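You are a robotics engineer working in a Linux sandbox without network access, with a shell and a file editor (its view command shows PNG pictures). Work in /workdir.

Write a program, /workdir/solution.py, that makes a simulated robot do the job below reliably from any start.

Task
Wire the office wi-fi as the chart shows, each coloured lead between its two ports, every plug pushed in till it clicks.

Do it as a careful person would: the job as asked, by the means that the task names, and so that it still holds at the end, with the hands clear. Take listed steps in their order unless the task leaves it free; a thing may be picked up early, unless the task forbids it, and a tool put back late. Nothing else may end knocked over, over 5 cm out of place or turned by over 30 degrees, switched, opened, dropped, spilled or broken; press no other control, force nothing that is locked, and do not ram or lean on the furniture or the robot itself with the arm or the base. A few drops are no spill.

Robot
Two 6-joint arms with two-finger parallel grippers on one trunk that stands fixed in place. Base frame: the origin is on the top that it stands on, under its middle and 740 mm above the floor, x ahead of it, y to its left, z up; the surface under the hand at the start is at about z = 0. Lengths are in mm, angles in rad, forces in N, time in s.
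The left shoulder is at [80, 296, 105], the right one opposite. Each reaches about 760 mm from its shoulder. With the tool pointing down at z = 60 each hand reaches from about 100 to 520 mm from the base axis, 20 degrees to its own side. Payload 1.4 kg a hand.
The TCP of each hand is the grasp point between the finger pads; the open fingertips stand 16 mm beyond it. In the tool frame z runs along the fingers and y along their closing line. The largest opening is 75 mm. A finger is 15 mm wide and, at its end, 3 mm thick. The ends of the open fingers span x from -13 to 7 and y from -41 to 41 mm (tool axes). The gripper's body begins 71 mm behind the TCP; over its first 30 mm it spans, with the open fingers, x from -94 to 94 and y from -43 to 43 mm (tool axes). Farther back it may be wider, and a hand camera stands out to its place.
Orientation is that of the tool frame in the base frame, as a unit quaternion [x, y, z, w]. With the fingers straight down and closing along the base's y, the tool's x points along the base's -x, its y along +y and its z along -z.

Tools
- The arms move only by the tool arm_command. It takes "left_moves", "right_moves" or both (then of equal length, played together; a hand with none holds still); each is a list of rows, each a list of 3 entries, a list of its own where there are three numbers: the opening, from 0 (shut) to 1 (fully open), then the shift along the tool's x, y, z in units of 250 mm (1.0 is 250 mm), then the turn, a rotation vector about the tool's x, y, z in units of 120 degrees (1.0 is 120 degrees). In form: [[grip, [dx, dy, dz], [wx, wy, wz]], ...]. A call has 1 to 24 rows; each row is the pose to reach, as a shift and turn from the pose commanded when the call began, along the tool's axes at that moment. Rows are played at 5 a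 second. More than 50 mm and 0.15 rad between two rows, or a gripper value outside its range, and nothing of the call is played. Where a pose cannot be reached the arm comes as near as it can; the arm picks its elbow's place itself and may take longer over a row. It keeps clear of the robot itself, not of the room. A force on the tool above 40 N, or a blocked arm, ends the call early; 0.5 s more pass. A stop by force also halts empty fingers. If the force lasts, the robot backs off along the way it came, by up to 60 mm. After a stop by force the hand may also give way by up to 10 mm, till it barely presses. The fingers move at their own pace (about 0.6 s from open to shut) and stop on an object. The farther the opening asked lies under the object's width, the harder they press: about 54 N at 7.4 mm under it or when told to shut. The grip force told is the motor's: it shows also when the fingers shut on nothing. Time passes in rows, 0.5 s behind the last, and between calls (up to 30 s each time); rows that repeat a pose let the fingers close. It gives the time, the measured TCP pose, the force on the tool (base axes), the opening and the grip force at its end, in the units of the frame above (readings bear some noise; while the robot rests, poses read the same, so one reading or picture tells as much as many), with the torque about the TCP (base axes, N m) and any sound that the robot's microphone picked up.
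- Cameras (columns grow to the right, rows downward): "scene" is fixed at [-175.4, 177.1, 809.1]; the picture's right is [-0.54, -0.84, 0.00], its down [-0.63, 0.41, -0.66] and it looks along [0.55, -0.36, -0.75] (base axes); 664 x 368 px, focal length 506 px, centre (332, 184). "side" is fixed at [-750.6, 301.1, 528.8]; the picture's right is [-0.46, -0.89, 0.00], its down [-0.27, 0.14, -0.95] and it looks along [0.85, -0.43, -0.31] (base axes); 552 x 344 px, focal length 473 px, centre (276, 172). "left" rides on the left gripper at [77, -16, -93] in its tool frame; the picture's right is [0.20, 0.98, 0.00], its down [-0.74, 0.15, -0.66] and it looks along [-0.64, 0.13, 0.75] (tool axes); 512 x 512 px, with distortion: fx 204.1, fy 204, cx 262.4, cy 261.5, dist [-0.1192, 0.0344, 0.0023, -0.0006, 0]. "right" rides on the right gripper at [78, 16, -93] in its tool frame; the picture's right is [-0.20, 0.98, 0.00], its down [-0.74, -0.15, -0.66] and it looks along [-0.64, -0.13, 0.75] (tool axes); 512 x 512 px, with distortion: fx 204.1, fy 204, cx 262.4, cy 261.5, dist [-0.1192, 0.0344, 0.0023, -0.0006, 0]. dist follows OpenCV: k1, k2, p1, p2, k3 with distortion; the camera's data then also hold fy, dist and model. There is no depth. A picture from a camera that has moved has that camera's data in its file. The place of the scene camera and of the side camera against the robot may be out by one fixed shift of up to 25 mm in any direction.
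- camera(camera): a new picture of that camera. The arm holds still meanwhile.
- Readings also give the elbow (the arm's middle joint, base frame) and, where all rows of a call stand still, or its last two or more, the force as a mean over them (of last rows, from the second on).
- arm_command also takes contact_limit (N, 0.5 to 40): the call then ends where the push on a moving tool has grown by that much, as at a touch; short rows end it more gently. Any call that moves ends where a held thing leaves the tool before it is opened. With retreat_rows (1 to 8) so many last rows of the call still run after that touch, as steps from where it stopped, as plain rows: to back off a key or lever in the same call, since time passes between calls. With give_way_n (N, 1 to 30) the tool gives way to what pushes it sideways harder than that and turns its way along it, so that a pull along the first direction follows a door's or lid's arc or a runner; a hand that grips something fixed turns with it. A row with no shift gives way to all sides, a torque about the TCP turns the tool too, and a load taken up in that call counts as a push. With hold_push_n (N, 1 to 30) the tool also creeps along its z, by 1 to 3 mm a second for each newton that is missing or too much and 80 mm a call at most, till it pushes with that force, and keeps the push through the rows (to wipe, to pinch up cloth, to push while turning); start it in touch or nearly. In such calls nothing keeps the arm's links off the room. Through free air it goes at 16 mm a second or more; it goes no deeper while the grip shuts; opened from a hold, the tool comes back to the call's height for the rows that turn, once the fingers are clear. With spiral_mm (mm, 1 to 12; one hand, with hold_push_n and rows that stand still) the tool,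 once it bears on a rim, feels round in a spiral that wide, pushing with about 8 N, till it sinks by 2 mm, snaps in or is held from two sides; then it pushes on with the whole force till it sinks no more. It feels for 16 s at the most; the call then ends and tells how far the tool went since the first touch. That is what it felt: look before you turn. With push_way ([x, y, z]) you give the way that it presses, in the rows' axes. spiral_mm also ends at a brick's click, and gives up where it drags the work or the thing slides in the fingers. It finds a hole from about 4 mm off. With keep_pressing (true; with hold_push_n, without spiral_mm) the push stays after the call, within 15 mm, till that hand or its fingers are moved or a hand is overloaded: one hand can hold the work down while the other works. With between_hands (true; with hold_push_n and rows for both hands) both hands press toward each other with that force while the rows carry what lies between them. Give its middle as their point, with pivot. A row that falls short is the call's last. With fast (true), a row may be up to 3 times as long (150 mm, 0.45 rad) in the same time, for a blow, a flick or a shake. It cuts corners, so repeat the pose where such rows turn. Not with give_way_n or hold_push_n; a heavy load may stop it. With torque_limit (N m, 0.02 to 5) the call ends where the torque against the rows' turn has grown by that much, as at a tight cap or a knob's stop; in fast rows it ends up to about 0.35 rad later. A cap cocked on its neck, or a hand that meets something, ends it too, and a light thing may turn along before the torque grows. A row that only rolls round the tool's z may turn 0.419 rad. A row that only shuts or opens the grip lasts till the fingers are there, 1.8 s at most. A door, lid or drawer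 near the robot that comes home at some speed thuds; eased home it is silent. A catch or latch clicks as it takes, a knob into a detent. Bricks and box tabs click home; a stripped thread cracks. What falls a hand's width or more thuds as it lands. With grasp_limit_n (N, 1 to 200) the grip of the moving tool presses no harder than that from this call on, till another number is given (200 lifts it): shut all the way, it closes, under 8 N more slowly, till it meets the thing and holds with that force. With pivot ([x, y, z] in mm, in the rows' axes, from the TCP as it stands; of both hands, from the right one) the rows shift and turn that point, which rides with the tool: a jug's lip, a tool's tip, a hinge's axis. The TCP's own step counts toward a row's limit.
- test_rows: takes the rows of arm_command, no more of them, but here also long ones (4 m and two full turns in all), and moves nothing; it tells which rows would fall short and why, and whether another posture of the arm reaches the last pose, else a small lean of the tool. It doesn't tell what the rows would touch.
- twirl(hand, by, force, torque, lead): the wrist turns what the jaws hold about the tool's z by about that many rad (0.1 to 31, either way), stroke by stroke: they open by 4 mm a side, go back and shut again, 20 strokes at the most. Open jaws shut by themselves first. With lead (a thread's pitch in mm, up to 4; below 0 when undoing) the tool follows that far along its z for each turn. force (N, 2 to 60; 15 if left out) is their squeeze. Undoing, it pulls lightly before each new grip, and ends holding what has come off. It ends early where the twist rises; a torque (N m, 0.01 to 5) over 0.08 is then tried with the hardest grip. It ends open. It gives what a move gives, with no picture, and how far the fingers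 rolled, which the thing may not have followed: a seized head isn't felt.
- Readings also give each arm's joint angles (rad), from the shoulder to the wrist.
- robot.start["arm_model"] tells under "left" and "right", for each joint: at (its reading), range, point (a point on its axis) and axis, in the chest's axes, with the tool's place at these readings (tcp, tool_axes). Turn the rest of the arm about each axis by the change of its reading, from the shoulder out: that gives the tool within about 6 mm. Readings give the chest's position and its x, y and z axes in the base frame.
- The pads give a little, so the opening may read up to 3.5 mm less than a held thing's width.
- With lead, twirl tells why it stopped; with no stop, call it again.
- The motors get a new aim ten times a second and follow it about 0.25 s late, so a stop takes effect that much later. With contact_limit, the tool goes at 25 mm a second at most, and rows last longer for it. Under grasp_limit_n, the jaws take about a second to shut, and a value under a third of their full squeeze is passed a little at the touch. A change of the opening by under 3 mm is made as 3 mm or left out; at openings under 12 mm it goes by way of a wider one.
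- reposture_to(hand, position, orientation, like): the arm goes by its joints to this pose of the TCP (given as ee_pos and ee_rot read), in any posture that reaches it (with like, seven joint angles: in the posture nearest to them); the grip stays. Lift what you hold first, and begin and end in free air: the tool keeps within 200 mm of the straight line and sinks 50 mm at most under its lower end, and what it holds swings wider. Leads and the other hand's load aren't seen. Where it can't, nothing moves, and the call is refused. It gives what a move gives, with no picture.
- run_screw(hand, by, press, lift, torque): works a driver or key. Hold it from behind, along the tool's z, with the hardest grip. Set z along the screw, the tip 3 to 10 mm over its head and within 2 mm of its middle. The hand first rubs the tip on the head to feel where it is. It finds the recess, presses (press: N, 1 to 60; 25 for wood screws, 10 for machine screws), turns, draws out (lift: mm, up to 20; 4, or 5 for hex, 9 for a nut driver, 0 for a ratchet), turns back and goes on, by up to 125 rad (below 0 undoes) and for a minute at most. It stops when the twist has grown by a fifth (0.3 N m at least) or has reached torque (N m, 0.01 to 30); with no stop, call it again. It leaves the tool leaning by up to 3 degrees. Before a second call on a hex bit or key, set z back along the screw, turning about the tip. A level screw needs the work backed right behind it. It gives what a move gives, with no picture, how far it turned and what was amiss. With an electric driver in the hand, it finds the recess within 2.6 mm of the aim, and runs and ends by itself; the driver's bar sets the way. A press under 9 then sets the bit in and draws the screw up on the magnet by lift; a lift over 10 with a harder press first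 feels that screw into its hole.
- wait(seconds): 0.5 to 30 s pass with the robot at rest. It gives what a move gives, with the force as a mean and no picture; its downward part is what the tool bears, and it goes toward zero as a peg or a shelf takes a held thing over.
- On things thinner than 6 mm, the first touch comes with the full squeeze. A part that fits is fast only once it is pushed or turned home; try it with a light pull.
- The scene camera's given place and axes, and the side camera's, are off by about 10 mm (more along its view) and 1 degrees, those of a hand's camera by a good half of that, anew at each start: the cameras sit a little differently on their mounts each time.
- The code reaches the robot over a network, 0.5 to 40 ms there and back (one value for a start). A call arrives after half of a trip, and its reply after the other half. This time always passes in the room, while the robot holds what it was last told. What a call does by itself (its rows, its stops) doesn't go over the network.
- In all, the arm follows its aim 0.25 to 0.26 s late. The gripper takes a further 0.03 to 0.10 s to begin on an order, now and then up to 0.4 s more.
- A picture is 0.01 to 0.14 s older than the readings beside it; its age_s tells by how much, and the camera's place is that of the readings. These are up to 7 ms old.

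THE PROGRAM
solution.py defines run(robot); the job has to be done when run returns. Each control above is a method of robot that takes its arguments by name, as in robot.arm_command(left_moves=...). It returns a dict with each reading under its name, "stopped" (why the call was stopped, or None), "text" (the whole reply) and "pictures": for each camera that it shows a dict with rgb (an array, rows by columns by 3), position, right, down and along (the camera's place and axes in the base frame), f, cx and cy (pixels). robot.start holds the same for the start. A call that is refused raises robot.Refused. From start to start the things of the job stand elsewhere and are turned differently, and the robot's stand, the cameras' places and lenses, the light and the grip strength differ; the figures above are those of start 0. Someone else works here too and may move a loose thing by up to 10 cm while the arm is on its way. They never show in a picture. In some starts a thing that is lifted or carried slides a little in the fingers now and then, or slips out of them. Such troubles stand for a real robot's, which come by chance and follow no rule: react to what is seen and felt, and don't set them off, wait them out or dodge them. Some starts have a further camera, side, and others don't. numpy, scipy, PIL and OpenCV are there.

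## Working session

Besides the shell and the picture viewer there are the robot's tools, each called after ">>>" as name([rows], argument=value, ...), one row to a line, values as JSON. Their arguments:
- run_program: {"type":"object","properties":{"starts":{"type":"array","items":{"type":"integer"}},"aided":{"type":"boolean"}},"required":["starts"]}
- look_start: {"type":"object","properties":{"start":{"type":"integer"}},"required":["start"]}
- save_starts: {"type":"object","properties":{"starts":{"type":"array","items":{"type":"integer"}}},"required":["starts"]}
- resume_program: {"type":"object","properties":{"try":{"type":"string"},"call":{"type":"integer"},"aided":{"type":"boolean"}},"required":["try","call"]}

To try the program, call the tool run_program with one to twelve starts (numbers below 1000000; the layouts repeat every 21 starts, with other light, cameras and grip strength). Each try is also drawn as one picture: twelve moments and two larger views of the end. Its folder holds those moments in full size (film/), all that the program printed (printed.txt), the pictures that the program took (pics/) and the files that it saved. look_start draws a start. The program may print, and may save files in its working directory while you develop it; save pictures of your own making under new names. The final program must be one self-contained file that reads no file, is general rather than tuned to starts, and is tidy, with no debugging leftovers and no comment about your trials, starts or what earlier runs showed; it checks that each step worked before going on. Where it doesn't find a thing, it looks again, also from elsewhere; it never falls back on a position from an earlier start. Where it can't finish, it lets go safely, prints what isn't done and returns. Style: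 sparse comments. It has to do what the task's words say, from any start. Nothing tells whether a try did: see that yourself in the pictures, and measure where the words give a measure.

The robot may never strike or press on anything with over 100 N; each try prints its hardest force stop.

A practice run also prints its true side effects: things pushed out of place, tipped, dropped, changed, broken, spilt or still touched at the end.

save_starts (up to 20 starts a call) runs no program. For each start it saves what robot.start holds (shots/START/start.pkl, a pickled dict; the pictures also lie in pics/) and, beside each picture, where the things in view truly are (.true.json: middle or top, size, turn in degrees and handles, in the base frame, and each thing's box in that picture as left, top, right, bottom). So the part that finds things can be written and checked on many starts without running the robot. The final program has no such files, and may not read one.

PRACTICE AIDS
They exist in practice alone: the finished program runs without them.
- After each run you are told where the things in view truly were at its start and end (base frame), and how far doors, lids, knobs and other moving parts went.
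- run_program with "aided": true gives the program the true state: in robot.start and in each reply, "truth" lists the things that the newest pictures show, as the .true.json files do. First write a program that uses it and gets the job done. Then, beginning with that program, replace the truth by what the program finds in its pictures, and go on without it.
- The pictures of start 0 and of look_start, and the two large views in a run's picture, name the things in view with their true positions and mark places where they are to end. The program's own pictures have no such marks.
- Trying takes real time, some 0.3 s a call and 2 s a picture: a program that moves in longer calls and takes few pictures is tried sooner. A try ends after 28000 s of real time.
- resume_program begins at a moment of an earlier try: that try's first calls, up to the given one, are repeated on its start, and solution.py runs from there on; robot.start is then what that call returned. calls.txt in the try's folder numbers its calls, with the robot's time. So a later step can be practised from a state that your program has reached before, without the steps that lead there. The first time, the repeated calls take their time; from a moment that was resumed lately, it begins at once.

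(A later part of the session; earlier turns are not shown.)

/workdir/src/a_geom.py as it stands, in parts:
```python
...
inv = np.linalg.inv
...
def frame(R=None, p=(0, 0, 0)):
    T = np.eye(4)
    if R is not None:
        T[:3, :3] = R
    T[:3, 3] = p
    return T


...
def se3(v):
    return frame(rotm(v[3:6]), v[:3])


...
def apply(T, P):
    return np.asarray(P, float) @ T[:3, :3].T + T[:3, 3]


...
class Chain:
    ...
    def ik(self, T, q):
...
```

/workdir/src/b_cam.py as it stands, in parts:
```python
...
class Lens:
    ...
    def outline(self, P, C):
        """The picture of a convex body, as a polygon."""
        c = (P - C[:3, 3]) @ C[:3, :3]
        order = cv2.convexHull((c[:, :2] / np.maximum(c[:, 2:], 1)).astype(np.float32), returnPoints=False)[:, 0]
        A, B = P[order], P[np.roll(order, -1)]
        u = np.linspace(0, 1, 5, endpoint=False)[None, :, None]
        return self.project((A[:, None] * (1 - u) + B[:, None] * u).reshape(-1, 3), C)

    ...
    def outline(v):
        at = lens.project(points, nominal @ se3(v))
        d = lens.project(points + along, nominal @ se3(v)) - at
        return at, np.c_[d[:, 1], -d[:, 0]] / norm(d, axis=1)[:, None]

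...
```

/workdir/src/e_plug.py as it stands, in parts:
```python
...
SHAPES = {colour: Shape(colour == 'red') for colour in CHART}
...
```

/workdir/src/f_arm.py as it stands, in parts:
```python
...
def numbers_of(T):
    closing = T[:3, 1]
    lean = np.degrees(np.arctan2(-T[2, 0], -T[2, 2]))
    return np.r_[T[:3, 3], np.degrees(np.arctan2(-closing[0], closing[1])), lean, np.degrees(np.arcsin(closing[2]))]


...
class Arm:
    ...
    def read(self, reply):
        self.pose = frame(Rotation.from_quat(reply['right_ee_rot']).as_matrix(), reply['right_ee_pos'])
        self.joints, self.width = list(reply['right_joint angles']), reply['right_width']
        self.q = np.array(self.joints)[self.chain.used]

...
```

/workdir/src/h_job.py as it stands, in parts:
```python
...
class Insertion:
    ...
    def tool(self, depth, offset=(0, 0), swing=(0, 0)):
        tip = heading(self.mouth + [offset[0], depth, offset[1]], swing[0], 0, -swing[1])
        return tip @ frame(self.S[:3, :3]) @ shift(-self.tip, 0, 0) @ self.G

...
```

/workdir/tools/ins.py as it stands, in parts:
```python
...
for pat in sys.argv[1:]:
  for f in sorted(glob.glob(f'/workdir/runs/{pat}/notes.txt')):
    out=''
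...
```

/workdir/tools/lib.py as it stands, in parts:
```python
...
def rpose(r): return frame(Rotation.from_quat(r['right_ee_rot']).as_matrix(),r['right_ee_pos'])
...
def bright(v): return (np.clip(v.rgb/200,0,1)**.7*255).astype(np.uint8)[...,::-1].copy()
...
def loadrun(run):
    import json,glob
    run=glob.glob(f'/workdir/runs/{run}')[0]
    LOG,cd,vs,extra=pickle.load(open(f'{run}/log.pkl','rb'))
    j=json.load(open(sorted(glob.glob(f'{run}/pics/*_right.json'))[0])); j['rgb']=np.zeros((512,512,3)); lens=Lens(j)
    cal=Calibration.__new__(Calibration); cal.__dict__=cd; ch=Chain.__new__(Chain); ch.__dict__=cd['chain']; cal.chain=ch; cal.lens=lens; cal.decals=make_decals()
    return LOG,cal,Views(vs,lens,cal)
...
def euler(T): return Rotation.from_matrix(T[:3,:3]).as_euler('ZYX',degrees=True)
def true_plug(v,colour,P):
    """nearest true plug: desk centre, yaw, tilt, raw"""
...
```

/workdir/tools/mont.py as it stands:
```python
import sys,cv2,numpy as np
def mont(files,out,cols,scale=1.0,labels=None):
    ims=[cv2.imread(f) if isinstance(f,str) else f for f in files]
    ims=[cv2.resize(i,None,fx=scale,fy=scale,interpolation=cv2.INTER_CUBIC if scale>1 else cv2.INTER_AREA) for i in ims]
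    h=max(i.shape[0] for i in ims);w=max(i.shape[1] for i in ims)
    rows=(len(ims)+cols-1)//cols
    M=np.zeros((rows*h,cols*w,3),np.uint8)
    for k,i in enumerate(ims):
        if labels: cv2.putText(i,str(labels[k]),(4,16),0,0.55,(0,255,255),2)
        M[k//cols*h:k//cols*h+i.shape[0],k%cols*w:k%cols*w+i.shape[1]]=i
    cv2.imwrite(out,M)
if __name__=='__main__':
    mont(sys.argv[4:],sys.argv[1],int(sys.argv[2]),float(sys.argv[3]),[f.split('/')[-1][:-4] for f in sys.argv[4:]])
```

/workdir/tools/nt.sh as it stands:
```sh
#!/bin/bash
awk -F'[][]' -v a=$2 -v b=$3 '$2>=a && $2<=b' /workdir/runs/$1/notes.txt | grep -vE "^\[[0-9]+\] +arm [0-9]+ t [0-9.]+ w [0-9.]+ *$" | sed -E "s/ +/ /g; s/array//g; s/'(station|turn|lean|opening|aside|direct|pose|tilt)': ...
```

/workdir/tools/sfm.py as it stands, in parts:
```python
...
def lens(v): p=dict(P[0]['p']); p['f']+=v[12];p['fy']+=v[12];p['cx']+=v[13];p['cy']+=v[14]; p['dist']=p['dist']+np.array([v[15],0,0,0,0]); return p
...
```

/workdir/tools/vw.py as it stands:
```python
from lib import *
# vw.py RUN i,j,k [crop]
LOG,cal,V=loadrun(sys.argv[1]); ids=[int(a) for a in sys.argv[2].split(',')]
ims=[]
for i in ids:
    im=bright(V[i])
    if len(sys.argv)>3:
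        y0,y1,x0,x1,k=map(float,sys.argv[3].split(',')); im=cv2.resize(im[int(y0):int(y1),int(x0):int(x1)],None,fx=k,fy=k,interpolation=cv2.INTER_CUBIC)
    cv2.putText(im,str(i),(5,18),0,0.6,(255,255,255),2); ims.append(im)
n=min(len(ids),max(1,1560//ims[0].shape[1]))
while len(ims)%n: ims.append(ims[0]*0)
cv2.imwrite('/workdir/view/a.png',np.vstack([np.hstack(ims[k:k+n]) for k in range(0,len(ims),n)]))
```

View /workdir/view/a.png

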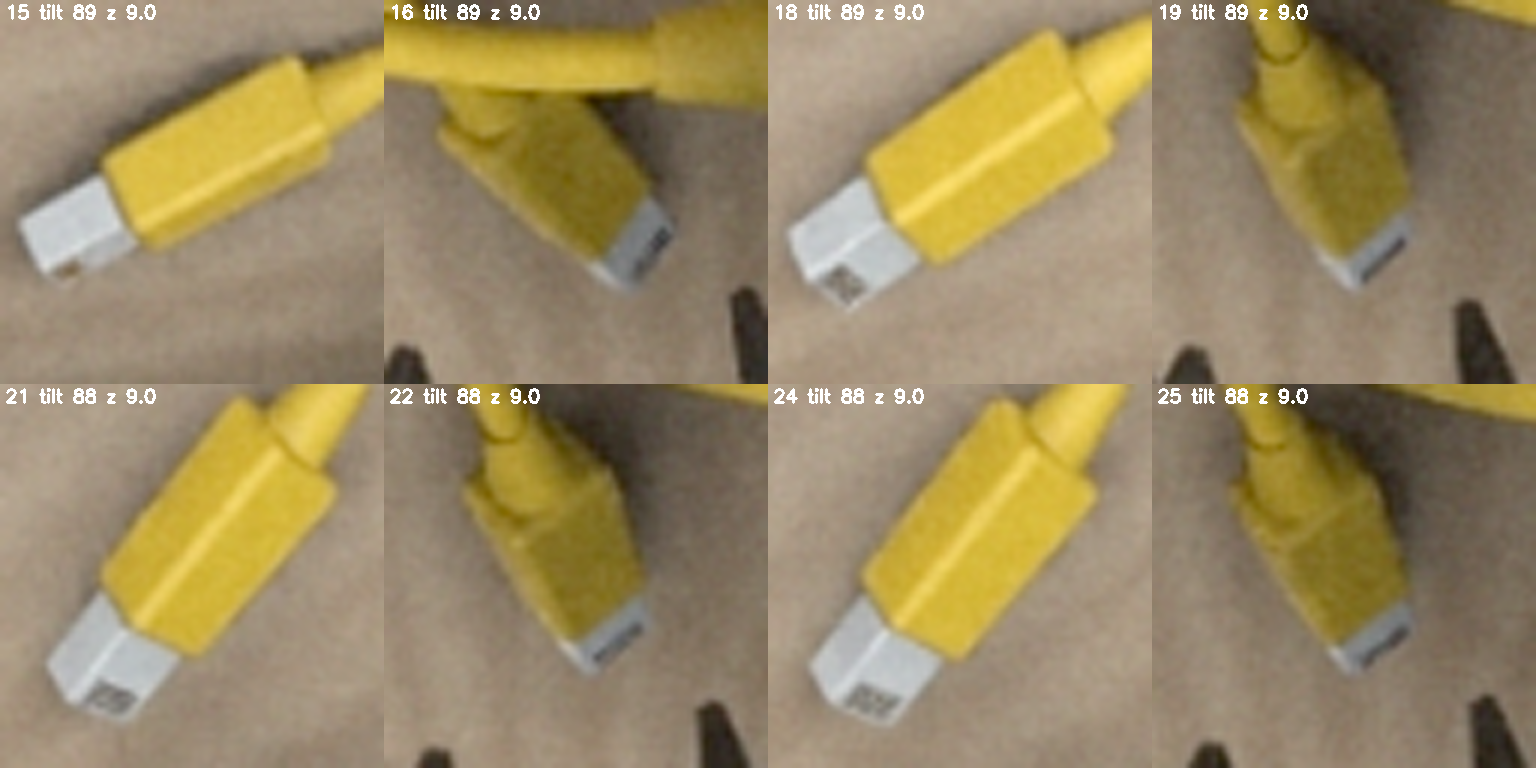

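```bash
cd /workdir/tools; cat > aims.py <<'E'
from lib import *
# aims.py RUN a b : commanded vs read pose per call
LOG,cal,V=loadrun(sys.argv[1]); a,b=int(sys.argv[2]),int(sys.argv[3])
import glob,json
B=se3(cal.theta)@cal.base
aim=None
for i,(n,kw,r) in enumerate(LOG):
    if n=='camera': continue
    if n=='reposture_to': aim=frame(Rotation.from_quat(kw['orientation']).as_matrix(),kw['position'])
    elif aim is not None and 'right_moves' in kw:
        g,d,w=kw['right_moves'][-1]; aim=aim@se3(np.r_[np.array(d)*250,np.array(w)*np.radians(120)])
    if a<=i+1<=b:
        P=rpose(r); q=np.array(r['right_joint angles'])[cal.chain.used]
        s=''
        if aim is not None:
            qa=cal.chain.ik(aim,q); s=f"miss {B[:3,:3]@(P[:3,3]-aim[:3,3])} dq {np.round((q-qa)*1000) if qa is not None else None}"
        print(i+1,n[:3],len(kw.get('right_moves',[])),numbers_of(B@P),'F',B[:3,:3]@r['right_force'],'w',r['right_width'],s)
E
python aims.py 011_start0 115 150; python aims.py 011_start0 180 187
```

```text
115 rep 0 [-79.96 -18.95  55.64  88.6   30.    -0.58] F [-0.13  3.38  0.57] w 11.0 miss [-0.99  0.15  0.08] dq [ 2. -2.  3. -3. -2. -3.]
117 arm 2 [-79.04 -18.88  55.77  88.46  29.99  -0.54] F [ 0.65 -0.06 -0.59] w 25.0 miss [-0.07  0.21  0.2 ] dq [ 0. -2.  1. -3. -2. -3.]
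118 arm 3 [-78.36 -26.36  83.73  88.28  29.81  -0.4 ] F [-0.04 -0.46 -1.51] w 25.0 miss [ 0.82 -0.42 -2.51] dq [-0.  5.  4. -4.  5. -4.]
119 arm 3 [ 10.24 -42.54  80.46  84.35  11.06  -0.99] F [-1.46 -2.85 -2.1 ] w 60.0 miss [-1.72 -0.52 -0.35] dq [ 5. -4.  5. -1.  4.  8.]
121 arm 10 [  3.32 -74.    55.51 146.79  32.31  -0.21] F [ 0.57 -0.56 -0.2 ] w 28.0 miss [-1.07  0.26  0.29] dq [ 6.  1. -3.  1.  5.  5.]
123 arm 5 [  5.56 -70.82  25.81 150.25  32.56  -0.65] F [ 0.29 -0.42 -0.3 ] w 28.0 miss [0.64 0.86 2.66] dq [-2. -4. -6.  4. -0.  2.]
124 arm 1 [  5.41 -72.23  22.38 150.09  32.57  -0.6 ] F [ 0.73 -0.27  2.31] w 28.0 miss [0.81 0.56 2.11] dq [-3. -5. -3.  3. -0.  1.]
125 arm 2 [  4.13 -73.21  22.43 150.14  32.59  -0.45] F [ 0.47 -0.1   1.11] w 13.0 miss [-0.47 -0.43  2.16] dq [-1. -6. -1.  4. -0.  1.]
127 arm 22 [333.17 -57.11  64.94  88.13  33.27  -1.24] F [1.46 0.46 1.14] w 13.0 miss [ 0.07 -0.19  3.28] dq [ 2. -6.  0. -3.  9.  8.]
128 arm 14 [332.65 -40.18  60.79  88.56  33.27  -0.73] F [ 1.21  0.49 -0.26] w 13.0 miss [-0.62 -0.21 -1.18] dq [ 0.  4. -3.  4.  2.  0.]
130 arm 23 [331.56 -27.48  62.44  88.82  34.22  -0.68] F [6.7  3.39 1.62] w 13.0 miss [-1.5  -1.45 -2.15] dq [ -4.   5.   1.   7. -10.  -3.]
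131 arm 13 [332.58 -23.1   62.26  88.44  34.54  -0.69] F [4.08 2.07 1.54] w 13.0 miss [-0.48 -1.08 -2.45] dq [ -6.   4.   4.   1. -12.   3.]
133 arm 2 [331.52 -22.74  62.34  88.57  34.32  -0.65] F [ 0.08 -0.48 -0.61] w 25.0 miss [-1.54 -0.72 -2.36] dq [-3.  4. -0.  4. -7.  3.]
134 arm 3 [330.41 -28.74  91.4   88.53  33.9   -1.1 ] F [-0.14 -0.14 -0.11] w 25.0 miss [-1.39  1.65 -2.66] dq [ 1.  1.  8. -6. -4.  3.]
135 arm 9 [127.07 -10.12 128.09  70.03  11.86  -1.21] F [-2.17 -3.13 -2.02] w 60.0 miss [-0.3   2.11 -0.77] dq [  3.   1.   4. -10.  -2.  -3.]
137 arm 12 [ 80.   -36.72  59.03  31.78  22.12   0.6 ] F [ 0.27 -0.72  0.49] w 22.0 miss [-0.76 -0.87  0.78] dq [-2. -8.  5. -1. -4. -1.]
139 arm 5 [ 82.68 -36.33  36.99  32.36  22.41   0.04] F [-1.06 -3.29  8.51] w 21.5 miss [ 0.25 -2.48 10.87] dq [ -1. -23. -19.  39.   8.   0.]
140 arm 2 [ 83.01 -38.11  37.66  32.19  22.09  -0.2 ] F [0.52 0.51 2.32] w 24.8 miss [ 0.58 -4.26 11.54] dq [ -4. -25. -19.  46.  10.   0.]
141 arm 4 [ 83.28 -36.28  64.11  32.34  21.95  -0.12] F [ 0.03 -0.11 -1.3 ] w 25.0 miss [ 1.41 -1.27 -2.98] dq [-3.  6.  4. -5.  5. -3.]
142 arm 3 [142.99 -49.8   82.16  24.12  12.31  -0.15] F [-3.24 -3.06 -1.54] w 60.0 miss [ 0.99 -1.58 -0.64] dq [-2. -2.  7. -7.  6.  4.]
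144 arm 3 [108.05 -63.41  59.58  33.98   2.4   -0.43] F [-0.8  -1.07  0.56] w 28.0 miss [2.68 0.46 2.38] dq [-6. -1. -8.  2.  3.  2.]
146 arm 5 [108.03 -62.17  32.09  33.52   2.16  -0.32] F [-0.11 -0.25  4.89] w 27.8 miss [1.75 0.   6.65] dq [ -4.  -8. -15.  20.  -1.  -3.]
147 arm 2 [107.91 -61.31  31.31  33.64   2.71  -0.04] F [-0.07 -3.16  2.43] w 24.8 miss [1.63 0.87 5.87] dq [ -2. -16.  -1.   2.  -1.  -3.]
148 arm 4 [105.04 -64.41  64.19  33.52   1.49  -0.5 ] F [-2.16 -2.56 -2.2 ] w 24.8 miss [-0.39 -1.22 -2.83] dq [-2.  5.  6. -2. -1. -0.]
149 arm 3 [142.11 -48.43  80.97  24.94  11.49  -0.27] F [0.42 2.1  0.76] w 59.8 miss [-1.05 -0.65 -2.39] dq [ 1.  7. -0.  4.  2. -5.]
180 arm 3 [200.41 -27.34  85.53  88.87  33.86  -0.03] F [-1.55 -1.12 -0.36] w 25.0 miss [-1.95  0.87 -4.07] dq [ 0.  7.  7. -5. -8.  3.]
181 arm 6 [  4.65 -57.2   79.72  85.51  11.42  -0.4 ] F [0.7  2.24 0.96] w 60.0 miss [ 1.7   2.06 -2.25] dq [-6. 11. -3. -9. -7. -8.]
183 arm 12 [  44.28 -135.74   55.09  154.47   32.22    0.15] F [-0.42  0.15 -0.31] w 22.0 miss [-0.6  -0.44 -0.35] dq [ 4. -2.  3. -1.  6.  7.]
185 arm 5 [  44.7  -135.33   29.49  156.21   32.5    -0.14] F [1.36 0.64 5.85] w 22.0 miss [-0.72 -0.24  6.57] dq [ -1. -14. -12.  24.  -0.   1.]
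186 arm 2 [  43.33 -136.4    30.44  156.14   32.72    0.18] F [-0.08  0.2   0.4 ] w 25.0 miss [-2.09 -1.31  7.52] dq [  1. -15. -14.  34.  -0.   3.]
187 arm 4 [  43.41 -135.47   62.18  156.45   32.54    0.13] F [ 1.85 -0.14 -0.56] w 25.0 miss [-1.48  0.35 -2.35] dq [ 7.  4.  6. -7.  0.  2.]
```

```bash
cd /workdir/tools; tools=1; ../tools/nt.sh 011_start0 180 187 200 2>/dev/null; cd ..; tools/nt.sh 011_start0 180 187 200; tools/nt.sh 011_start5 224 236 200;  cd tools; python vw.py 011_start0 38,39,40,49,50,52 80,400,90,430,1.5
```

```text
[180] STEP green
[180] travel [ 0.6 -60.76 75. 86.59 10. -0. ] routes 1 wanted 10 spare 0.2
[182] view 49 marks 8 tool [ 2.8 -58.18 73.44 86.83 10.44 0.58] res [-0.14 0.16 -0.24]
[182] found green near [ -22.92 -102.34] [([ 0.05, 34.84, -128.7 , 6.48, 155.3 ])]
[182] option [ 34.84 -128.7 6.48] 155 router LAN 2 0.13 {True, 0, 0, 33, 0, 22.0, 2, 0}
[182] travel [ 42.75 -134.54 50.53 155.3 33. 0. ] routes 1 wanted 10 spare 35.7
[184] view 50 marks 4 tool [ 43.46 -134.32 51.19 155.45 32.83 -0.11] res [0.45 0.05 0.14]
[184] refit [ 35.49 -129.24 6.04] [157.07 -0.76 -3.8 ] doubt 0.06
[185] SETBACK green the fingers met something on their way down
[187] STEP green
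[187] travel [ 58.28 -87.05 75. 86.68 10. 0. ] routes 1 wanted 10 spare 51.7
[180] STEP green
[180] travel [ 0.6 -60.76 75. 86.59 10. -0. ] routes 1 wanted 10 spare 0.2
[182] view 49 marks 8 tool [ 2.8 -58.18 73.44 86.83 10.44 0.58] res [-0.14 0.16 -0.24]
[182] found green near [ -22.92 -102.34] [([ 0.05, 34.84, -128.7 , 6.48, 155.3 ])]
[182] option [ 34.84 -128.7 6.48] 155 router LAN 2 0.13 {True, 0, 0, 33, 0, 22.0, 2, 0}
[182] travel [ 42.75 -134.54 50.53 155.3 33. 0. ] routes 1 wanted 10 spare 35.7
[184] view 50 marks 4 tool [ 43.46 -134.32 51.19 155.45 32.83 -0.11] res [0.45 0.05 0.14]
[184] refit [ 35.49 -129.24 6.04] [157.07 -0.76 -3.8 ] doubt 0.06
[185] SETBACK green the fingers met something on their way down
[187] STEP green
[187] travel [ 58.28 -87.05 75. 86.68 10. 0. ] routes 1 wanted 10 spare 51.7
[224] STEP blue
[224] travel [104.13 -35.74 95. 84.39 10. 0. ] routes 1 wanted 10 spare 6.0
[226] view 88 marks 9 tool [106.51 -37.22 97.43 84.26 10.39 -0.3 ] res [ 0.13 0.14 -0.03]
[226] found blue near [ 85.51 -70.23] [([ 0.09, 80.27, -85.09, 8.49, 125.36]), ([ 0.1 , 86.92, -70.13, 7.8 , 139.83])]
[226] option [ 86.92 -70.13 7.8 ] 140 access point LAN 0.75 {True, 0, 0, 33, 0, 22.0, -2, 0}
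[226] option [ 80.27 -85.09 8.49] 125 router LAN 1 0.35 {True, 0, 0, 33, 0, 22.0, 2, 0}
[226] travel [ 84.21 -94.1 50.53 125.36 33. 0. ] routes 1 wanted 10 spare 9.1
[228] view 89 marks 5 tool [ 85.4 -94.81 51.47 125.66 32.53 0.03] res [-0.3 -0.02 0.01]
[228] refit [ 79.94 -85.03 5.59] [126.19 0.41 -2.82] doubt 0.13
[229] SETBACK blue the fingers met something on their way down
[231] STEP blue
[231] travel [110.78 -49.37 75. 68.88 10. -0. ] routes 1 wanted 10 spare 6.5
[233] view 90 marks 4 tool [113.47 -51.27 75.7 69.2 10.58 -0.15] res [ 0.23 0.02 -0.09]
[233] found blue near [ 83.59 -77.61] [([ 0.1 , 87.05, -69.39, 7.15, 138.31]), ([ 0.11, 79.95, -85.25, 9.54, 125.42])]
[233] option [ 87.05 -69.39 7.15] 138 access point LAN 0.77 {True, 0, 0, 38, 0, 22.0, -2, 0}
[233] option [ 79.95 -85.25 9.54] 125 router LAN 1 0.28 {True, 0, 0, 33, 0, 22.0, 2, 0}
[233] travel [ 83.9 -94.25 50.53 125.42 33. 0. ] routes 1 wanted 10 spare 15.3
[235] view 91 marks 5 tool [ 84.03 -94.85 51.17 125.63 32.56 -0.16] res [-0.21 -0.04 0.1 ]
[235] refit [ 79.68 -84.95 5.73] [126.39 -0.24 -3.59] doubt 0.16
[236] SETBACK blue the fingers met something on their way down
```

View /workdir/view/a.png

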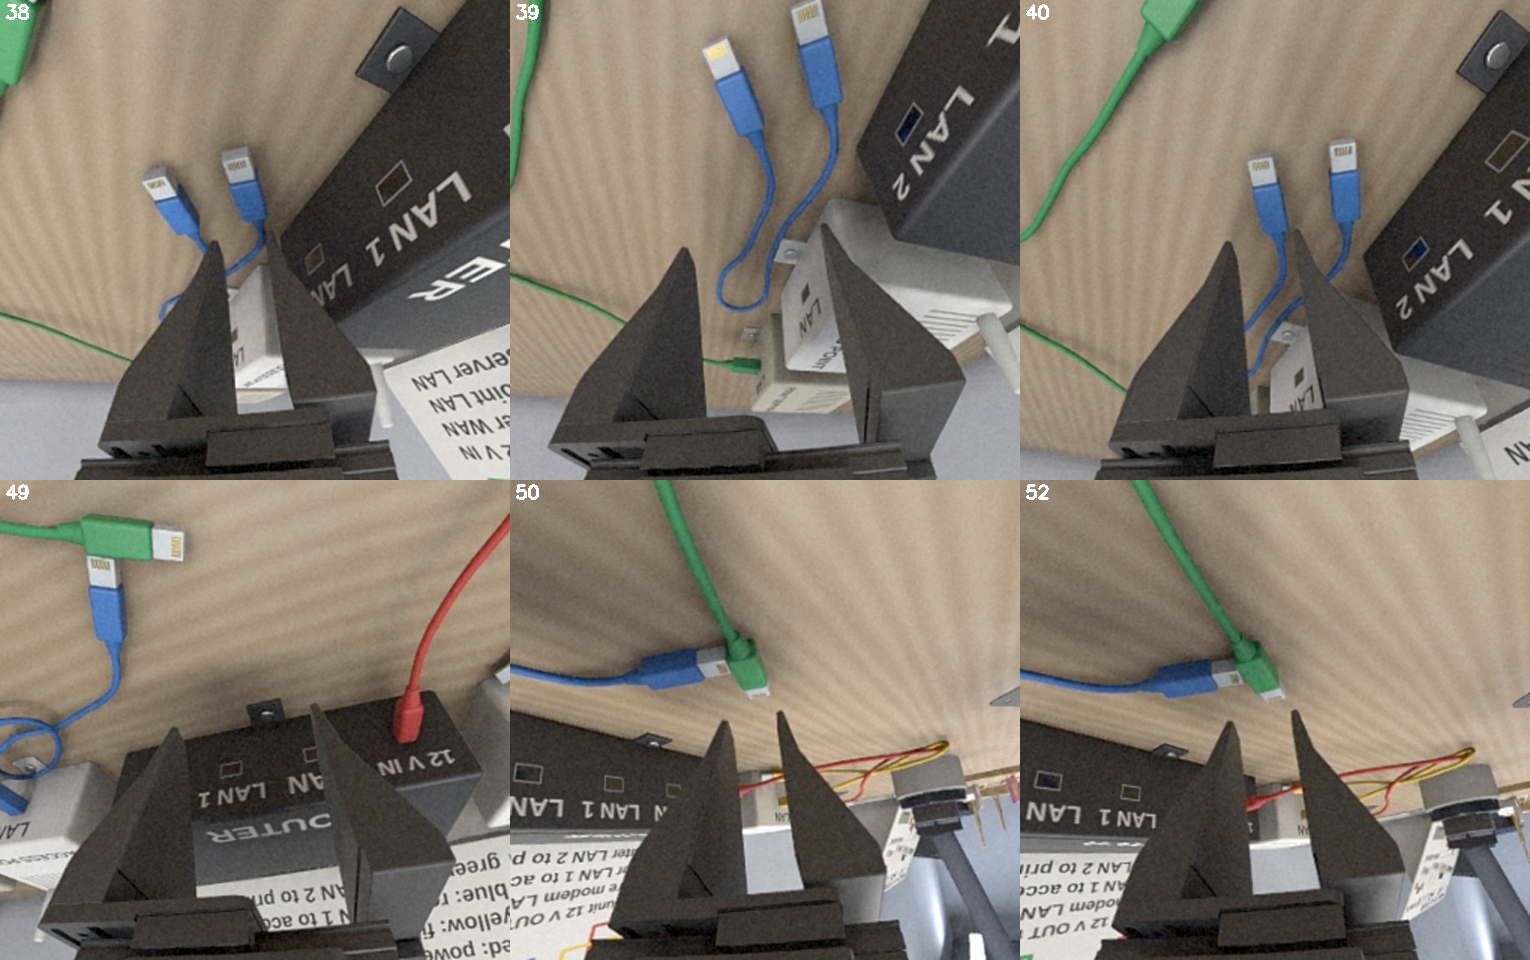

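```bash
cd /workdir; tools/nt.sh 011_start2 27 46 200 | grep -v travel; echo; tools/nt.sh 011_start2 96 100 400;  echo; tools/nt.sh 011_start4 32 44 200 | grep -v travel; tools/nt.sh 011_start4 75 126 330 | grep -v travel
```

```text
[27] STEP red
[29] view 10 marks 7 tool [ -7.53 -170.5 75.72 91.01 10.47 -0.2 ] res [-0.11 0. -0.12]
[29] found red near [ -23.34 -209.15] [([ 0.03, -31.65, -188.47, 5.58, 14.13]), ([ 0.05, -21.59, -226.16, 4.47, 2.42])]
[29] option [ -31.65 -188.47 5.58] 14 power unit 12 V OUT 0.0 {True, 0, 0, 29, 0, 28.0, 0, 0}
[29] option [ -21.59 -226.16 4.47] 2 router 12 V IN 0.29 {True, 0, 0, 29, 0, 22.0, 2, 0}
[31] view 11 marks 6 tool [ -41.82 -190.16 51.49 14.41 28.54 0.15] res [-0.13 0.15 -0.22]
[31] refit [ -31.56 -188.82 5.67] [10.36 1.56 -1.44] doubt 0.04
[34] gripped [-8.09 0.65 12.39 0.22 28.92 0.35] asked [-8.66 0. 12.7 -0. 29. 0. ] width 10.8
[35] view 12 marks 4 tool [ -39.76 -189.25 18.28 10.66 28.86 0.21] res [-0.09 0.29 -0.32]
[37] tip [-0.55 -4.69 0.15] ang [-0.07 0.11 0.16]
[38] view 13 marks 0 tool [-310.78 -35.71 46.73 89.74 28.56 45.15] res [ 0.76 0.04 -0.17]
[39] tip [ 0.34 -0.21 -1.53] ang [-0.21 0.63 -0.05]
[40] tip [-0.18 -5.93 -0.72] ang [ 0.11 -0.11 -0.33]
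[41] tip [ 1.34 0.22 -0.98] ang [-1.15 1.01 -0.08]
[42] tip [ 0.69 -3.65 -0.67] ang [-0.1 0.03 0.02]
[43] view 14 marks 0 tool [-310.95 -34.91 45.91 89.73 28.76 44.97] res [ 0.46 -0.1 -0.36]
[44] tip [ 0.65 -0.29 -0.73] ang [-0.57 0.78 -0.27]
[45] tip [ 0.47 -4.73 1.42] ang [-0.02 -0.27 0.15]
[46] tip [ 0.91 -1.02 -2.09] ang [-0.89 1.21 0.03]

[96] STEP red
[96] travel [ -13.21 -187.11 75. 101.49 10. -0. ] routes 1 wanted 10 spare 8.2
[98] view 27 marks 10 tool [ -17.09 -185.01 74.63 101.38 10.35 0.21] res [-0.02 -0.14 -0.19]
[98] found red near [ -21.59 -226.16] [([ 0.03, -43.68, -216.41, 5.17, 8.63])]
[98] option [ -43.68 -216.41 5.17] 9 router 12 V IN 0.12 {True, 0, 0, 29, 0, 28.0, 0, 0}
[98] travel [ -52.24 -217.71 50.8 8.63 29. 0. ] routes 2 wanted 2.3 spare 1.4
[99] arm 15 t 203.5 w 27.9 right hand out of reach, approached as far as the arm can: row 14 (row 14: the arm would meet the robot's body; short by 3.0 mm and 0.035 rad)
[100] rep 0 t 204.3 w 27.9
[100] SETBACK red the arm was stopped on its way

[32] STEP red
[34] view 10 marks 5 tool [ -48.1 -134.92 76.23 81.06 10.2 -0.13] res [-0.18 0.22 -0.05]
[34] found red near [ -68.42 -168.59] [([ 0.02, -74.56, -183.02, 7.32, -31.49]), ([ 0.02, -60.5 , -153.97, 4.45, -32.71])]
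[34] option [ -60.5 -153.97 4.45] -33 power unit 12 V OUT 0.2 {True, 0, 16, 29, 0, 35.27272727272727, 0, 0}
[34] option [ -74.56 -183.02 7.32] -31 router 12 V IN 0.29 {True, 0, 24, 29, 0, 38.90909090909091, 0, 0}
[36] view 11 marks 4 tool [ -68.95 -150.57 51.94 -16.89 28.73 0.18] res [-0.39 0.12 -0.05]
[36] refit [ -60.89 -155.33 6.46] [-37.22 3.46 2.56] doubt 0.04
[39] gripped [-8.32 -2.56 12.14 16.23 29.1 0.35] asked [-8.32 -2.39 12.7 16. 29. 0. ] width 11.2
[40] view 12 marks 1 tool [ -68.43 -152.74 19.06 -20.99 25.72 1.24] res [-0.33 -0.03 0. ]
[43] tip [ 0.33 -5.93 -1.03] ang [-0.18 0.1 0.03]
[44] view 13 marks 0 tool [-310.49 -37.28 45.14 89.64 28.71 45.04] res [ 0.5 -0.04 -0.41]
[75] STEP red
[77] view 19 marks 12 tool [-201.34 -30.87 74.93 85.23 10.73 0.1 ] res [ 0.05 0.01 -0.17]
[77] found red near [-217.9 -66.75] [([ 0.09, -216.37, -68.9 , 5.65, 69.53])]
[77] option [-216.37 -68.9 5.65] 70 power unit 12 V OUT 0.92 {True, 0, 16, 29, 0, 35.27272727272727, 0, 0}
[79] view 20 marks 12 tool [-216.33 -78.4 51.09 85.31 29.15 0.02] res [ 0.39 0.15 -0.05]
[79] refit [-216.98 -69.92 9.88] [70.41 17.47 -3.89] doubt 0.3
[82] gripped [-6.16 -3.24 11.74 15.68 29.66 0.2 ] asked [-8.32 -2.39 12.7 16. 29. 0. ] width 11.2
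[83] view 21 marks 9 tool [-214.18 -73.29 22.4 85.3 12.78 4.62] res [ 0.6 0.1 -0.44]
[84] arm 16 t 168.2 w 11.2 heard: pop
[85] tip [ -0.05 -13.39 -0.59] ang [-0.55 1.31 0.54]
[86] tip [ -0.05 -13.22 -1.33] ang [-0.45 1.9 0.36]
[87] tip [ -2. -12.26 -9.52] ang [-0.81 1.92 -0.51]
[88] view 22 marks 0 tool [-312.48 -41.03 37.27 88.91 26.91 44.49] res [ 0.72 -0.02 -0.46]
[89] tip [ -0.44 -11.36 -9.9 ] ang [-1.29 2.6 -0.8 ]
[90] tip [ 0. -12.11 -8.52] ang [-0.6 1.27 -0.54]
[91] tip [ 1.04 -11.85 -6.56] ang [-1.03 1.5 -0.53]
[92] tip [ 0.9 -11.56 -6.16] ang [-0.83 1.44 -0.47]
[93] tip [ 1.27 -10.25 -6.4 ] ang [-1.51 2.83 -0.77]
[94] tip [ 1.08 -10.63 -4.6 ] ang [-0.79 1.16 -0.45]
[95] tip [ 1.03 -10.56 -4.37] ang [-0.55 1.23 -0.41]
[96] tip [ 0.95 -10.58 -4.36] ang [-0.58 1.1 0.02]
[97] view 23 marks 0 tool [-310.82 -39.47 42.7 89.02 27.91 44.98] res [ 0.51 0.01 -0.33]
[98] tip [ 0.6 -9.46 -3.32] ang [-1.22 2.54 -0.53]
[99] tip [ -0.25 -10.02 -3.68] ang [-0.67 1.35 -0.22]
[100] tip [-0.23 -9.63 -3.41] ang [-0.02 0.83 0.14]
[101] tip [-0.21 -9.41 -3.1 ] ang [-0.22 0.73 -0.23]
[102] tip [ 0.66 -8.67 -2.86] ang [-1.5 2.81 -0.2 ]
[103] arm 14 t 233.0 w 11.2 stopped in row 14 (right hand): the arm was blocked; the commanded pose is now the measured one
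[104] rep 0 t 233.8 w 11.2
[104] tip [ -0.07 -26.22 -12.73] ang [-3.18 5.15 -0.65]
[105] view 24 marks 0 tool [-310.79 -54.06 36.1 85.66 21.4 44.34] res [ 0.79 0.09 -0.72]
[107] tip [ 0.2 -12.63 -7.95] ang [-1.57 3.78 -0.08]
[108] tip [ 0.41 -13.44 -6.67] ang [-0.75 1.89 -0.37]
[109] tip [ 0.4 -12.88 -6.08] ang [-1.12 1.78 0.06]
[110] tip [ 0.8 -11.84 -6.18] ang [-0.73 1.52 -0.37]
[111] tip [ -0.92 -10.85 -8.94] ang [-1.43 2.81 -0.52]
[112] tip [ -0.27 -11.81 -3.55] ang [-0.8 1.44 -0.27]
[113] tip [ -0.88 -11.22 -3.48] ang [-0.27 1.35 0.16]
[114] tip [ -0.66 -10.94 -3.41] ang [-0.35 1.37 0.08]
[115] view 25 marks 0 tool [-312.3 -39.87 43.92 89.51 27.99 45.03] res [ 0.53 0.04 -0.38]
[116] tip [-0.41 -9.96 -3.27] ang [-1.25 2.64 -0.55]
[117] tip [ -0.47 -10.77 -2.44] ang [-0.25 1.18 0.01]
[118] tip [ -0.45 -10.7 -2.45] ang [-0.4 1.16 0.23]
[119] tip [ -0.41 -10.36 -2.89] ang [-0.24 1.17 -0.14]
[120] tip [-1.69 -9.14 -6.14] ang [-0.16 2.09 0.2 ]
[121] tip [ 1.26 -10.81 -1.99] ang [ 0.52 -1.01 -0.73]
[121] SETBACK red the socket was not found
[121] spot [-183.88 -70. ] yaw 52 swing -57 rests 52 cost 0.47
[122] OFF [-52.4 31.83 -22.97 -0.11 -0.19 0.17]
[125] STEP red
[126] OFF [-36.15 -6.66 -31.28 0.02 -0.25 0.12]
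```

```bash
cd /workdir/tools; python - <<'E'
from lib import *
ims=[]
for run,ids in (('011_start2',(12,13)),('011_start4',(12,13,19,20,21,22,24))):
    LOG,cal,V=loadrun(run)
    for i in ids:
        v=V[i]; im=bright(v)
        if v.held:
            c,G=v.held; P=v.tool@inv(G); S=SHAPES[c]
            im=cv2.resize(im,None,fx=2,fy=2,interpolation=cv2.INTER_CUBIC)
            for B in (S.body,S.boot,S.nose): cv2.polylines(im,[np.int32(((v.lens.outline(apply(P,B),v.C)+.5)*2-.5)*16)],True,(255,0,255),1,cv2.LINE_AA,4)
            im=im[330:650,270:780]
            for t in v.truth:
                if t['name']=='red plug': print(run,i,apply(v.base,t['centre']),t['tilt'],t['yaw'],'model',P[:3,3],euler(P))
        else: im=im[70:390,:510]
        cv2.putText(im,f'{run[4:]} {i}',(5,18),0,0.6,(255,255,255),2); ims.append(im)
mont(ims,'/workdir/view/a.png',3)
E
```

```text
011_start2 12 [ -10.53 -222.76    7.14] 90 -134.0 model [ -31.83 -187.71    5.88] [10.66  0.07  0.21]
011_start2 12 [ -20.16 -184.51    7.66] 90 -124.0 model [ -31.83 -187.71    5.88] [10.66  0.07  0.21]
011_start2 13 [ -23.24 -221.26    6.88] 90 -133.0 model [-319.57  -27.65   37.95] [90.    0.26 45.15]
011_start2 13 [-308.09  -20.32   35.38] 101 -46.0 model [-319.57  -27.65   37.95] [90.    0.26 45.15]
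011_start4 12 [ -68.65 -176.24    7.75] 88 -168.0 model [ -61.25 -155.2     6.46] [-20.92   3.38   1.24]
011_start4 12 [ -53.94 -148.62    9.43] 89 -155.0 model [ -61.25 -155.2     6.46] [-20.92   3.38   1.24]
011_start4 13 [ -80.58 -192.54    6.31] 90 13.0 model [-319.07  -29.     36.52] [89.92  0.28 45.04]
011_start4 13 [-312.32  -21.58   37.88] 91 -45.0 model [-319.07  -29.     36.52] [89.92  0.28 45.04]
011_start4 21 [ -76.13 -186.54    8.26] 90 16.0 model [-215.02  -70.72    9.42] [86.7  16.83  4.82]
011_start4 21 [-207.67  -55.04   17.47] 59 -49.0 model [-215.02  -70.72    9.42] [86.7  16.83  4.82]
011_start4 22 [ -79.6  -195.7     6.06] 90 20.0 model [-320.8   -35.28   28.69] [90.84  1.96 44.53]
011_start4 22 [-314.88  -16.89   33.48] 76 -47.0 model [-320.8   -35.28   28.69] [90.84  1.96 44.53]
011_start4 24 [ -79.6  -195.7     6.06] 90 20.0 model [-319.17  -49.     27.16] [91.45  5.9  44.64]
011_start4 24 [-311.22  -28.83   29.33] 71 -51.0 model [-319.17  -49.     27.16] [91.45  5.9  44.64]
```

View /workdir/view/a.png

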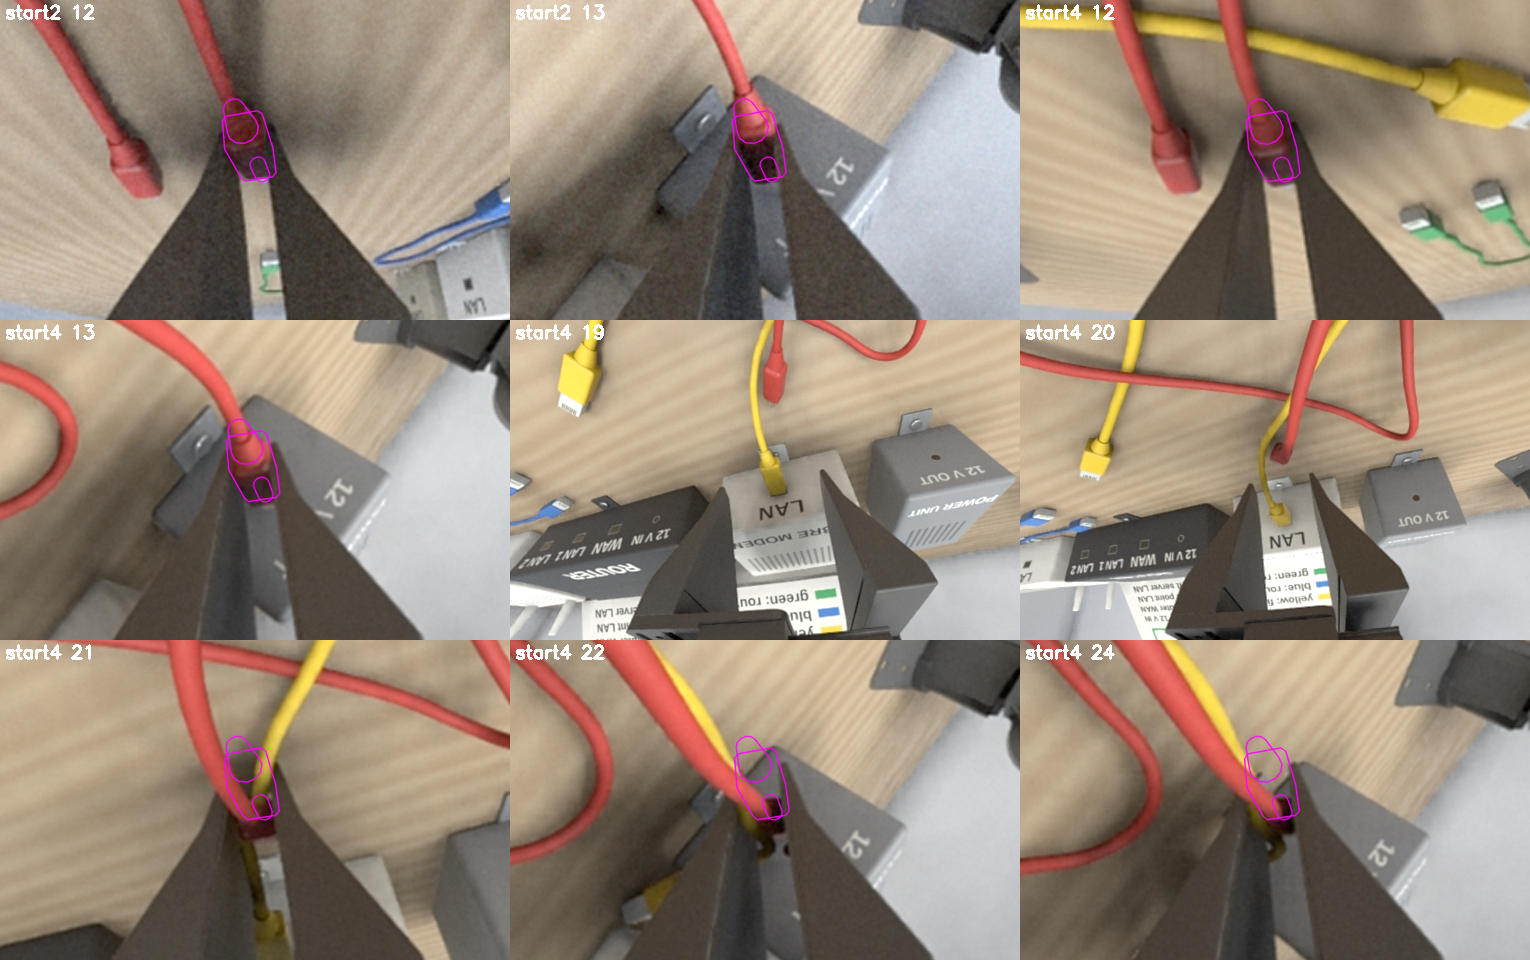

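```bash
cd /workdir/tools; cat > inhand.py <<'E'
from lib import *
import glob,re
# per direct attempt: grip, truth pitch before / at grip / at port, outcome
for run in sorted(glob.glob('/workdir/runs/'+sys.argv[1])):
    name=os.path.basename(run); LOG,cal,V=loadrun(name); L=open(run+'/notes.txt').read().split('\n')
    blocks=[]; 
    for l in L:
        if ' STEP ' in l: blocks.append([])
        if blocks: blocks[-1].append(l)
    for b in blocks:
        t='\n'.join(b)
        if ' tip ' not in t: continue
        ids=[int(x) for x in re.findall(r'view (\d+) marks',t)]
        held=[i for i in ids if V.vs[i]['held']]
        ref=re.findall(r'refit \[(.*?)\] \[(.*?)\]',t)[-1]; pr=[float(x) for x in ref[1].split()]
        ask=[float(x) for x in re.findall(r'asked \[(.*?)\]',t)[-1].split()]
        out=[]
        class W: pass
        for i in (held[0]-1,held[0],held[1]):
            d=V.vs[i]; w=W(); w.__dict__=d; c,G=V.vs[held[0]]['held']
            P=(V.vs[held[0]] if i<held[0] else d)['tool']@inv(G)
            tp=true_plug(w,c,P)
            if tp is None: out.append('--'); continue
            out.append(f"p {90-tp[2]['tilt']:3.0f}/{euler(P)[1] if i>=held[0] else pr[1]:4.1f} dz {tp[2]['centre'][2]-P[2,3]:4.1f}")
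        res=' '.join(re.sub(r'\s+',' ',x) for x in re.findall(r'captured \w+ (.*)',t)[-1:]+re.findall(r'SEATED.* (\d+ \(.*)',t)+re.findall(r'SETBACK \w+ (.*)',t))
        print(name[4:],held[0],c[:3],f"turn {ask[3]:3.0f} tilt {ask[5]:3.0f} roll {pr[2]:3.0f} w",re.findall(r'width ([\d.]+)',t)[-1],'|',' | '.join(out),'|',res)
E
python inhand.py '011_*'
```

```text
start0 7 yel turn  -0 tilt   0 roll  -0 w 13.0 | p   2/ 0.4 dz  0.0 | p   2/ 0.0 dz  1.0 | p   2/ 0.2 dz  0.4 | fibre modem LAN try 0 24 (0, 0)
start0 12 red turn   8 tilt   0 roll   1 w 11.0 | p   0/ 0.4 dz -0.1 | p   0/ 0.0 dz  0.9 | p   0/-0.0 dz  1.5 | power unit 12 V OUT try 0 24 (0, 0)
start0 29 red turn  24 tilt   0 roll   8 w 11.0 | p   0/-0.9 dz -0.3 | p  -2/ 0.1 dz  0.7 | p  -1/ 0.4 dz  0.1 | router 12 V IN try 0 24 (0, 0)
start0 34 gre turn  -0 tilt   0 roll  -3 w 13.0 | p   0/ 0.4 dz -0.1 | p   0/ 0.1 dz -0.1 | p   0/ 0.4 dz -0.5 | print server LAN try 0 24 (0, 0)
start0 46 blu turn   8 tilt   0 roll   1 w 13.0 | p   0/ 0.9 dz -0.3 | p   0/ 0.0 dz -0.3 | p   0/-0.2 dz -0.1 | access point LAN try 1 24 (0, 0)
start1 7 yel turn  -0 tilt   0 roll  -1 w 13.0 | p   0/ 0.7 dz -0.0 | p   0/-0.0 dz -0.0 | p   0/ 0.3 dz -0.2 | fibre modem LAN try 0 24 (0, 0)
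start1 12 red turn  -0 tilt   0 roll  -1 w 11.0 | p   0/-0.6 dz -0.1 | p   0/ 0.0 dz -0.1 | p   0/ 0.1 dz  0.1 | power unit 12 V OUT try 0 24 (0, 0)
start1 17 yel turn  -0 tilt   0 roll  -2 w 12.8 | p   0/-0.7 dz  0.1 | p   0/ 0.1 dz  0.1 | p   0/-0.1 dz  0.5 | router WAN try 0 24 (0, 0)
start1 22 red turn  -0 tilt   0 roll  -4 w 11.0 | p   0/ 0.2 dz  0.2 | p   0/ 0.1 dz  1.2 | p   0/ 0.3 dz  0.0 | router 12 V IN try 0 24 (0, 0)
start1 27 gre turn -24 tilt   0 roll  -2 w 13.0 | p   0/-2.8 dz  0.6 | p   1/-2.6 dz  0.6 | p   3/-0.1 dz  1.4 | print server LAN try 3 26 (0, -3.5)
start1 42 gre turn  -0 tilt   0 roll  -4 w 13.1 | p   0/ 0.2 dz  0.0 | p   0/ 0.1 dz  0.0 | p  -8/-0.1 dz -0.4 | router LAN 2 try 3 28 (0, 7)
start2 7 yel turn  -0 tilt   0 roll  -1 w 13.0 | p   0/ 0.8 dz  0.3 | p   0/ 0.1 dz  0.3 | p   1/ 0.3 dz  0.6 | fibre modem LAN try 0 24 (0, 0)
start2 12 red turn  -0 tilt   0 roll  -1 w 10.8 | p   0/ 1.6 dz  0.1 | p   0/ 0.1 dz  0.1 | p -11/ 0.3 dz -1.0 | the socket was not found
start2 19 red turn  -0 tilt   0 roll  -2 w 10.8 | p   4/ 1.4 dz  1.1 | p   3/ 0.0 dz  1.1 | p   2/ 0.2 dz  1.1 | power unit 12 V OUT try 0 24 (0, 0)
start2 24 yel turn  -0 tilt   0 roll   1 w 13.0 | p   0/ 0.4 dz -0.2 | p   0/ 0.1 dz -0.2 | p   0/-0.2 dz -0.2 | router WAN try 0 24 (0, 0)
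start2 36 gre turn  -0 tilt   0 roll  -6 w 13.0 | p   0/ 3.2 dz -0.4 | p   0/ 3.2 dz -0.4 | p  -4/-0.1 dz -0.5 | print server LAN try 0 26 (0, 3.5)
start2 41 blu turn -16 tilt   0 roll  -3 w 13.0 | p   0/ 0.1 dz -0.0 | p  -1/ 0.0 dz -0.0 | p  -1/ 0.2 dz  0.8 | router LAN 1 try 0 24 (0, 0)
start2 56 gre turn  -8 tilt   0 roll  -5 w 13.0 | p   1/-1.7 dz  1.1 | p   2/ 0.0 dz  1.1 | p   2/ 0.1 dz  1.0 | router LAN 2 try 0 24 (0, 0)
start3 7 yel turn  -0 tilt   0 roll  -3 w 12.9 | p   0/ 0.1 dz  0.2 | p  -1/ 0.1 dz  0.2 | p   0/ 0.3 dz -30.1 | router WAN try 0 24 (0, 0)
start3 12 red turn  -0 tilt   0 roll   0 w 10.8 | p   0/ 2.1 dz  0.1 | p   0/ 0.0 dz  0.1 | p   0/ 0.1 dz -0.5 | power unit 12 V OUT try 0 24 (0, 0)
start3 23 red turn  -0 tilt   0 roll   1 w 10.8 | p   1/-0.3 dz  0.1 | p   2/ 0.2 dz  1.1 | p   2/-0.1 dz  1.0 | router 12 V IN try 0 24 (0, 0)
start3 31 gre turn  -0 tilt   0 roll  -7 w 13.1 | p   0/ 2.9 dz -0.1 | p   0/ 2.8 dz -0.1 | p  -3/-0.1 dz -0.1 | print server LAN try 0 26 (0, 3.5)
start3 36 blu turn -24 tilt   0 roll  -4 w 12.9 | p   0/ 0.1 dz  0.0 | p   1/-0.0 dz  0.0 | p   1/ 0.2 dz  0.2 | router LAN 1 try 0 24 (0, 0)
start3 53 gre turn  -8 tilt   0 roll  -4 w 12.9 | p   0/ 0.5 dz -0.0 | p   0/-0.1 dz  3.0 | p   0/-0.0 dz  3.5 | router LAN 2 try 7 24 (0, 0)
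start4 7 yel turn  -0 tilt   0 roll  -0 w 12.8 | p   4/ 2.3 dz  1.6 | p   3/ 0.1 dz  1.6 | p   4/ 0.2 dz  1.9 | fibre modem LAN try 0 26 (0, -3.5)
start4 12 red turn  16 tilt   0 roll   3 w 11.2 | p   3/ 3.5 dz  0.5 | p   1/ 3.4 dz  1.5 | p  -1/ 0.3 dz  1.5 | the socket was not found
start4 21 red turn  16 tilt   0 roll  -4 w 11.2 | p  31/17.5 dz  4.6 | p  31/16.8 dz  7.6 | p  14/ 2.0 dz  5.3 | the socket was not found
start4 35 yel turn  -0 tilt   0 roll  -3 w 12.8 | p   0/ 1.2 dz -0.1 | p   0/-0.0 dz -0.1 | p -17/ 0.3 dz -1.1 | the socket was not found
start4 42 yel turn  -0 tilt   0 roll  -1 w 12.8 | p   0/-1.2 dz -0.1 | p   0/ 0.1 dz -0.1 | p   1/ 0.3 dz -0.1 | router WAN try 0 24 (0, 0)
start4 47 red turn  -0 tilt   0 roll  -6 w 11.2 | p  -4/-6.0 dz  1.6 | p  -5/-6.0 dz  0.6 | p   1/ 0.0 dz  1.1 | power unit 12 V OUT try 0 24 (0, 0)
start4 53 red turn  -0 tilt   0 roll   1 w 11.2 | p   1/ 2.0 dz  1.1 | p   1/ 0.0 dz  0.1 | p   1/-0.1 dz  0.2 | router 12 V IN try 0 24 (0, 0)
start4 61 gre turn  -0 tilt   0 roll  -7 w 13.2 | p   0/ 2.7 dz  0.2 | p   0/ 2.7 dz  0.2 | p  -2/ 0.1 dz  0.7 | print server LAN try 1 the plug did not click
start4 66 gre turn  -0 tilt   0 roll  -1 w 12.8 | p   0/ 0.3 dz -0.3 | p   0/-0.0 dz -0.3 | p   0/ 0.1 dz -0.6 | print server LAN try 0 24 (0, 0)
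start4 71 blu turn -24 tilt   0 roll  -2 w 12.8 | p   0/-1.9 dz  0.4 | p  -3/-0.0 dz  1.4 | p  -2/ 0.0 dz  2.0 | the socket was not found
start4 78 blu turn  -0 tilt   0 roll  -2 w 12.8 | p   0/-0.2 dz -0.1 | p   1/-0.1 dz -0.1 | p   0/-0.4 dz  0.0 | access point LAN try 0 24 (0, 0)
start4 83 blu turn  -0 tilt   0 roll  -3 w 12.8 | p   0/-0.6 dz  0.4 | p   0/-0.1 dz  0.4 | p   0/ 0.1 dz  0.0 | router LAN 1 try 0 24 (0, 0)
start4 88 gre turn  -8 tilt   0 roll  -4 w 12.8 | p   0/-0.5 dz -0.1 | p   0/-0.0 dz -0.1 | p   0/-0.1 dz -0.0 | router LAN 2 try 5 24 (0, 0)
start5 7 yel turn  -0 tilt   0 roll   2 w 12.9 | p   0/-0.1 dz -0.3 | p   0/ 0.0 dz -0.3 | p   1/ 0.4 dz -0.4 | router WAN try 0 24 (0, 0)
start5 12 red turn  -0 tilt   0 roll  -5 w 10.9 | p   0/ 0.0 dz -0.2 | p  -1/-0.1 dz -0.2 | p   0/ 0.2 dz  0.2 | power unit 12 V OUT try 0 24 (0, 0)
start5 77 red turn  -0 tilt   0 roll  -1 w 11.1 | p   0/-0.5 dz  0.2 | p  -1/ 0.0 dz  1.2 | p  -1/-0.4 dz  0.4 | router 12 V IN try 0 24 (0, 0)
start5 82 gre turn  -8 tilt   0 roll  -5 w 12.7 | p   0/-0.5 dz  0.3 | p   0/ 0.1 dz  0.3 | p   0/-0.1 dz -0.1 | print server LAN try 1 26 (0, -3.5)
start5 99 gre turn  -8 tilt   0 roll  -6 w 13.0 | p   0/ 0.4 dz  0.2 | p   0/ 0.1 dz  0.2 | p   0/-0.2 dz  0.4 | router LAN 2 try 1 24 (0, 0)
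```

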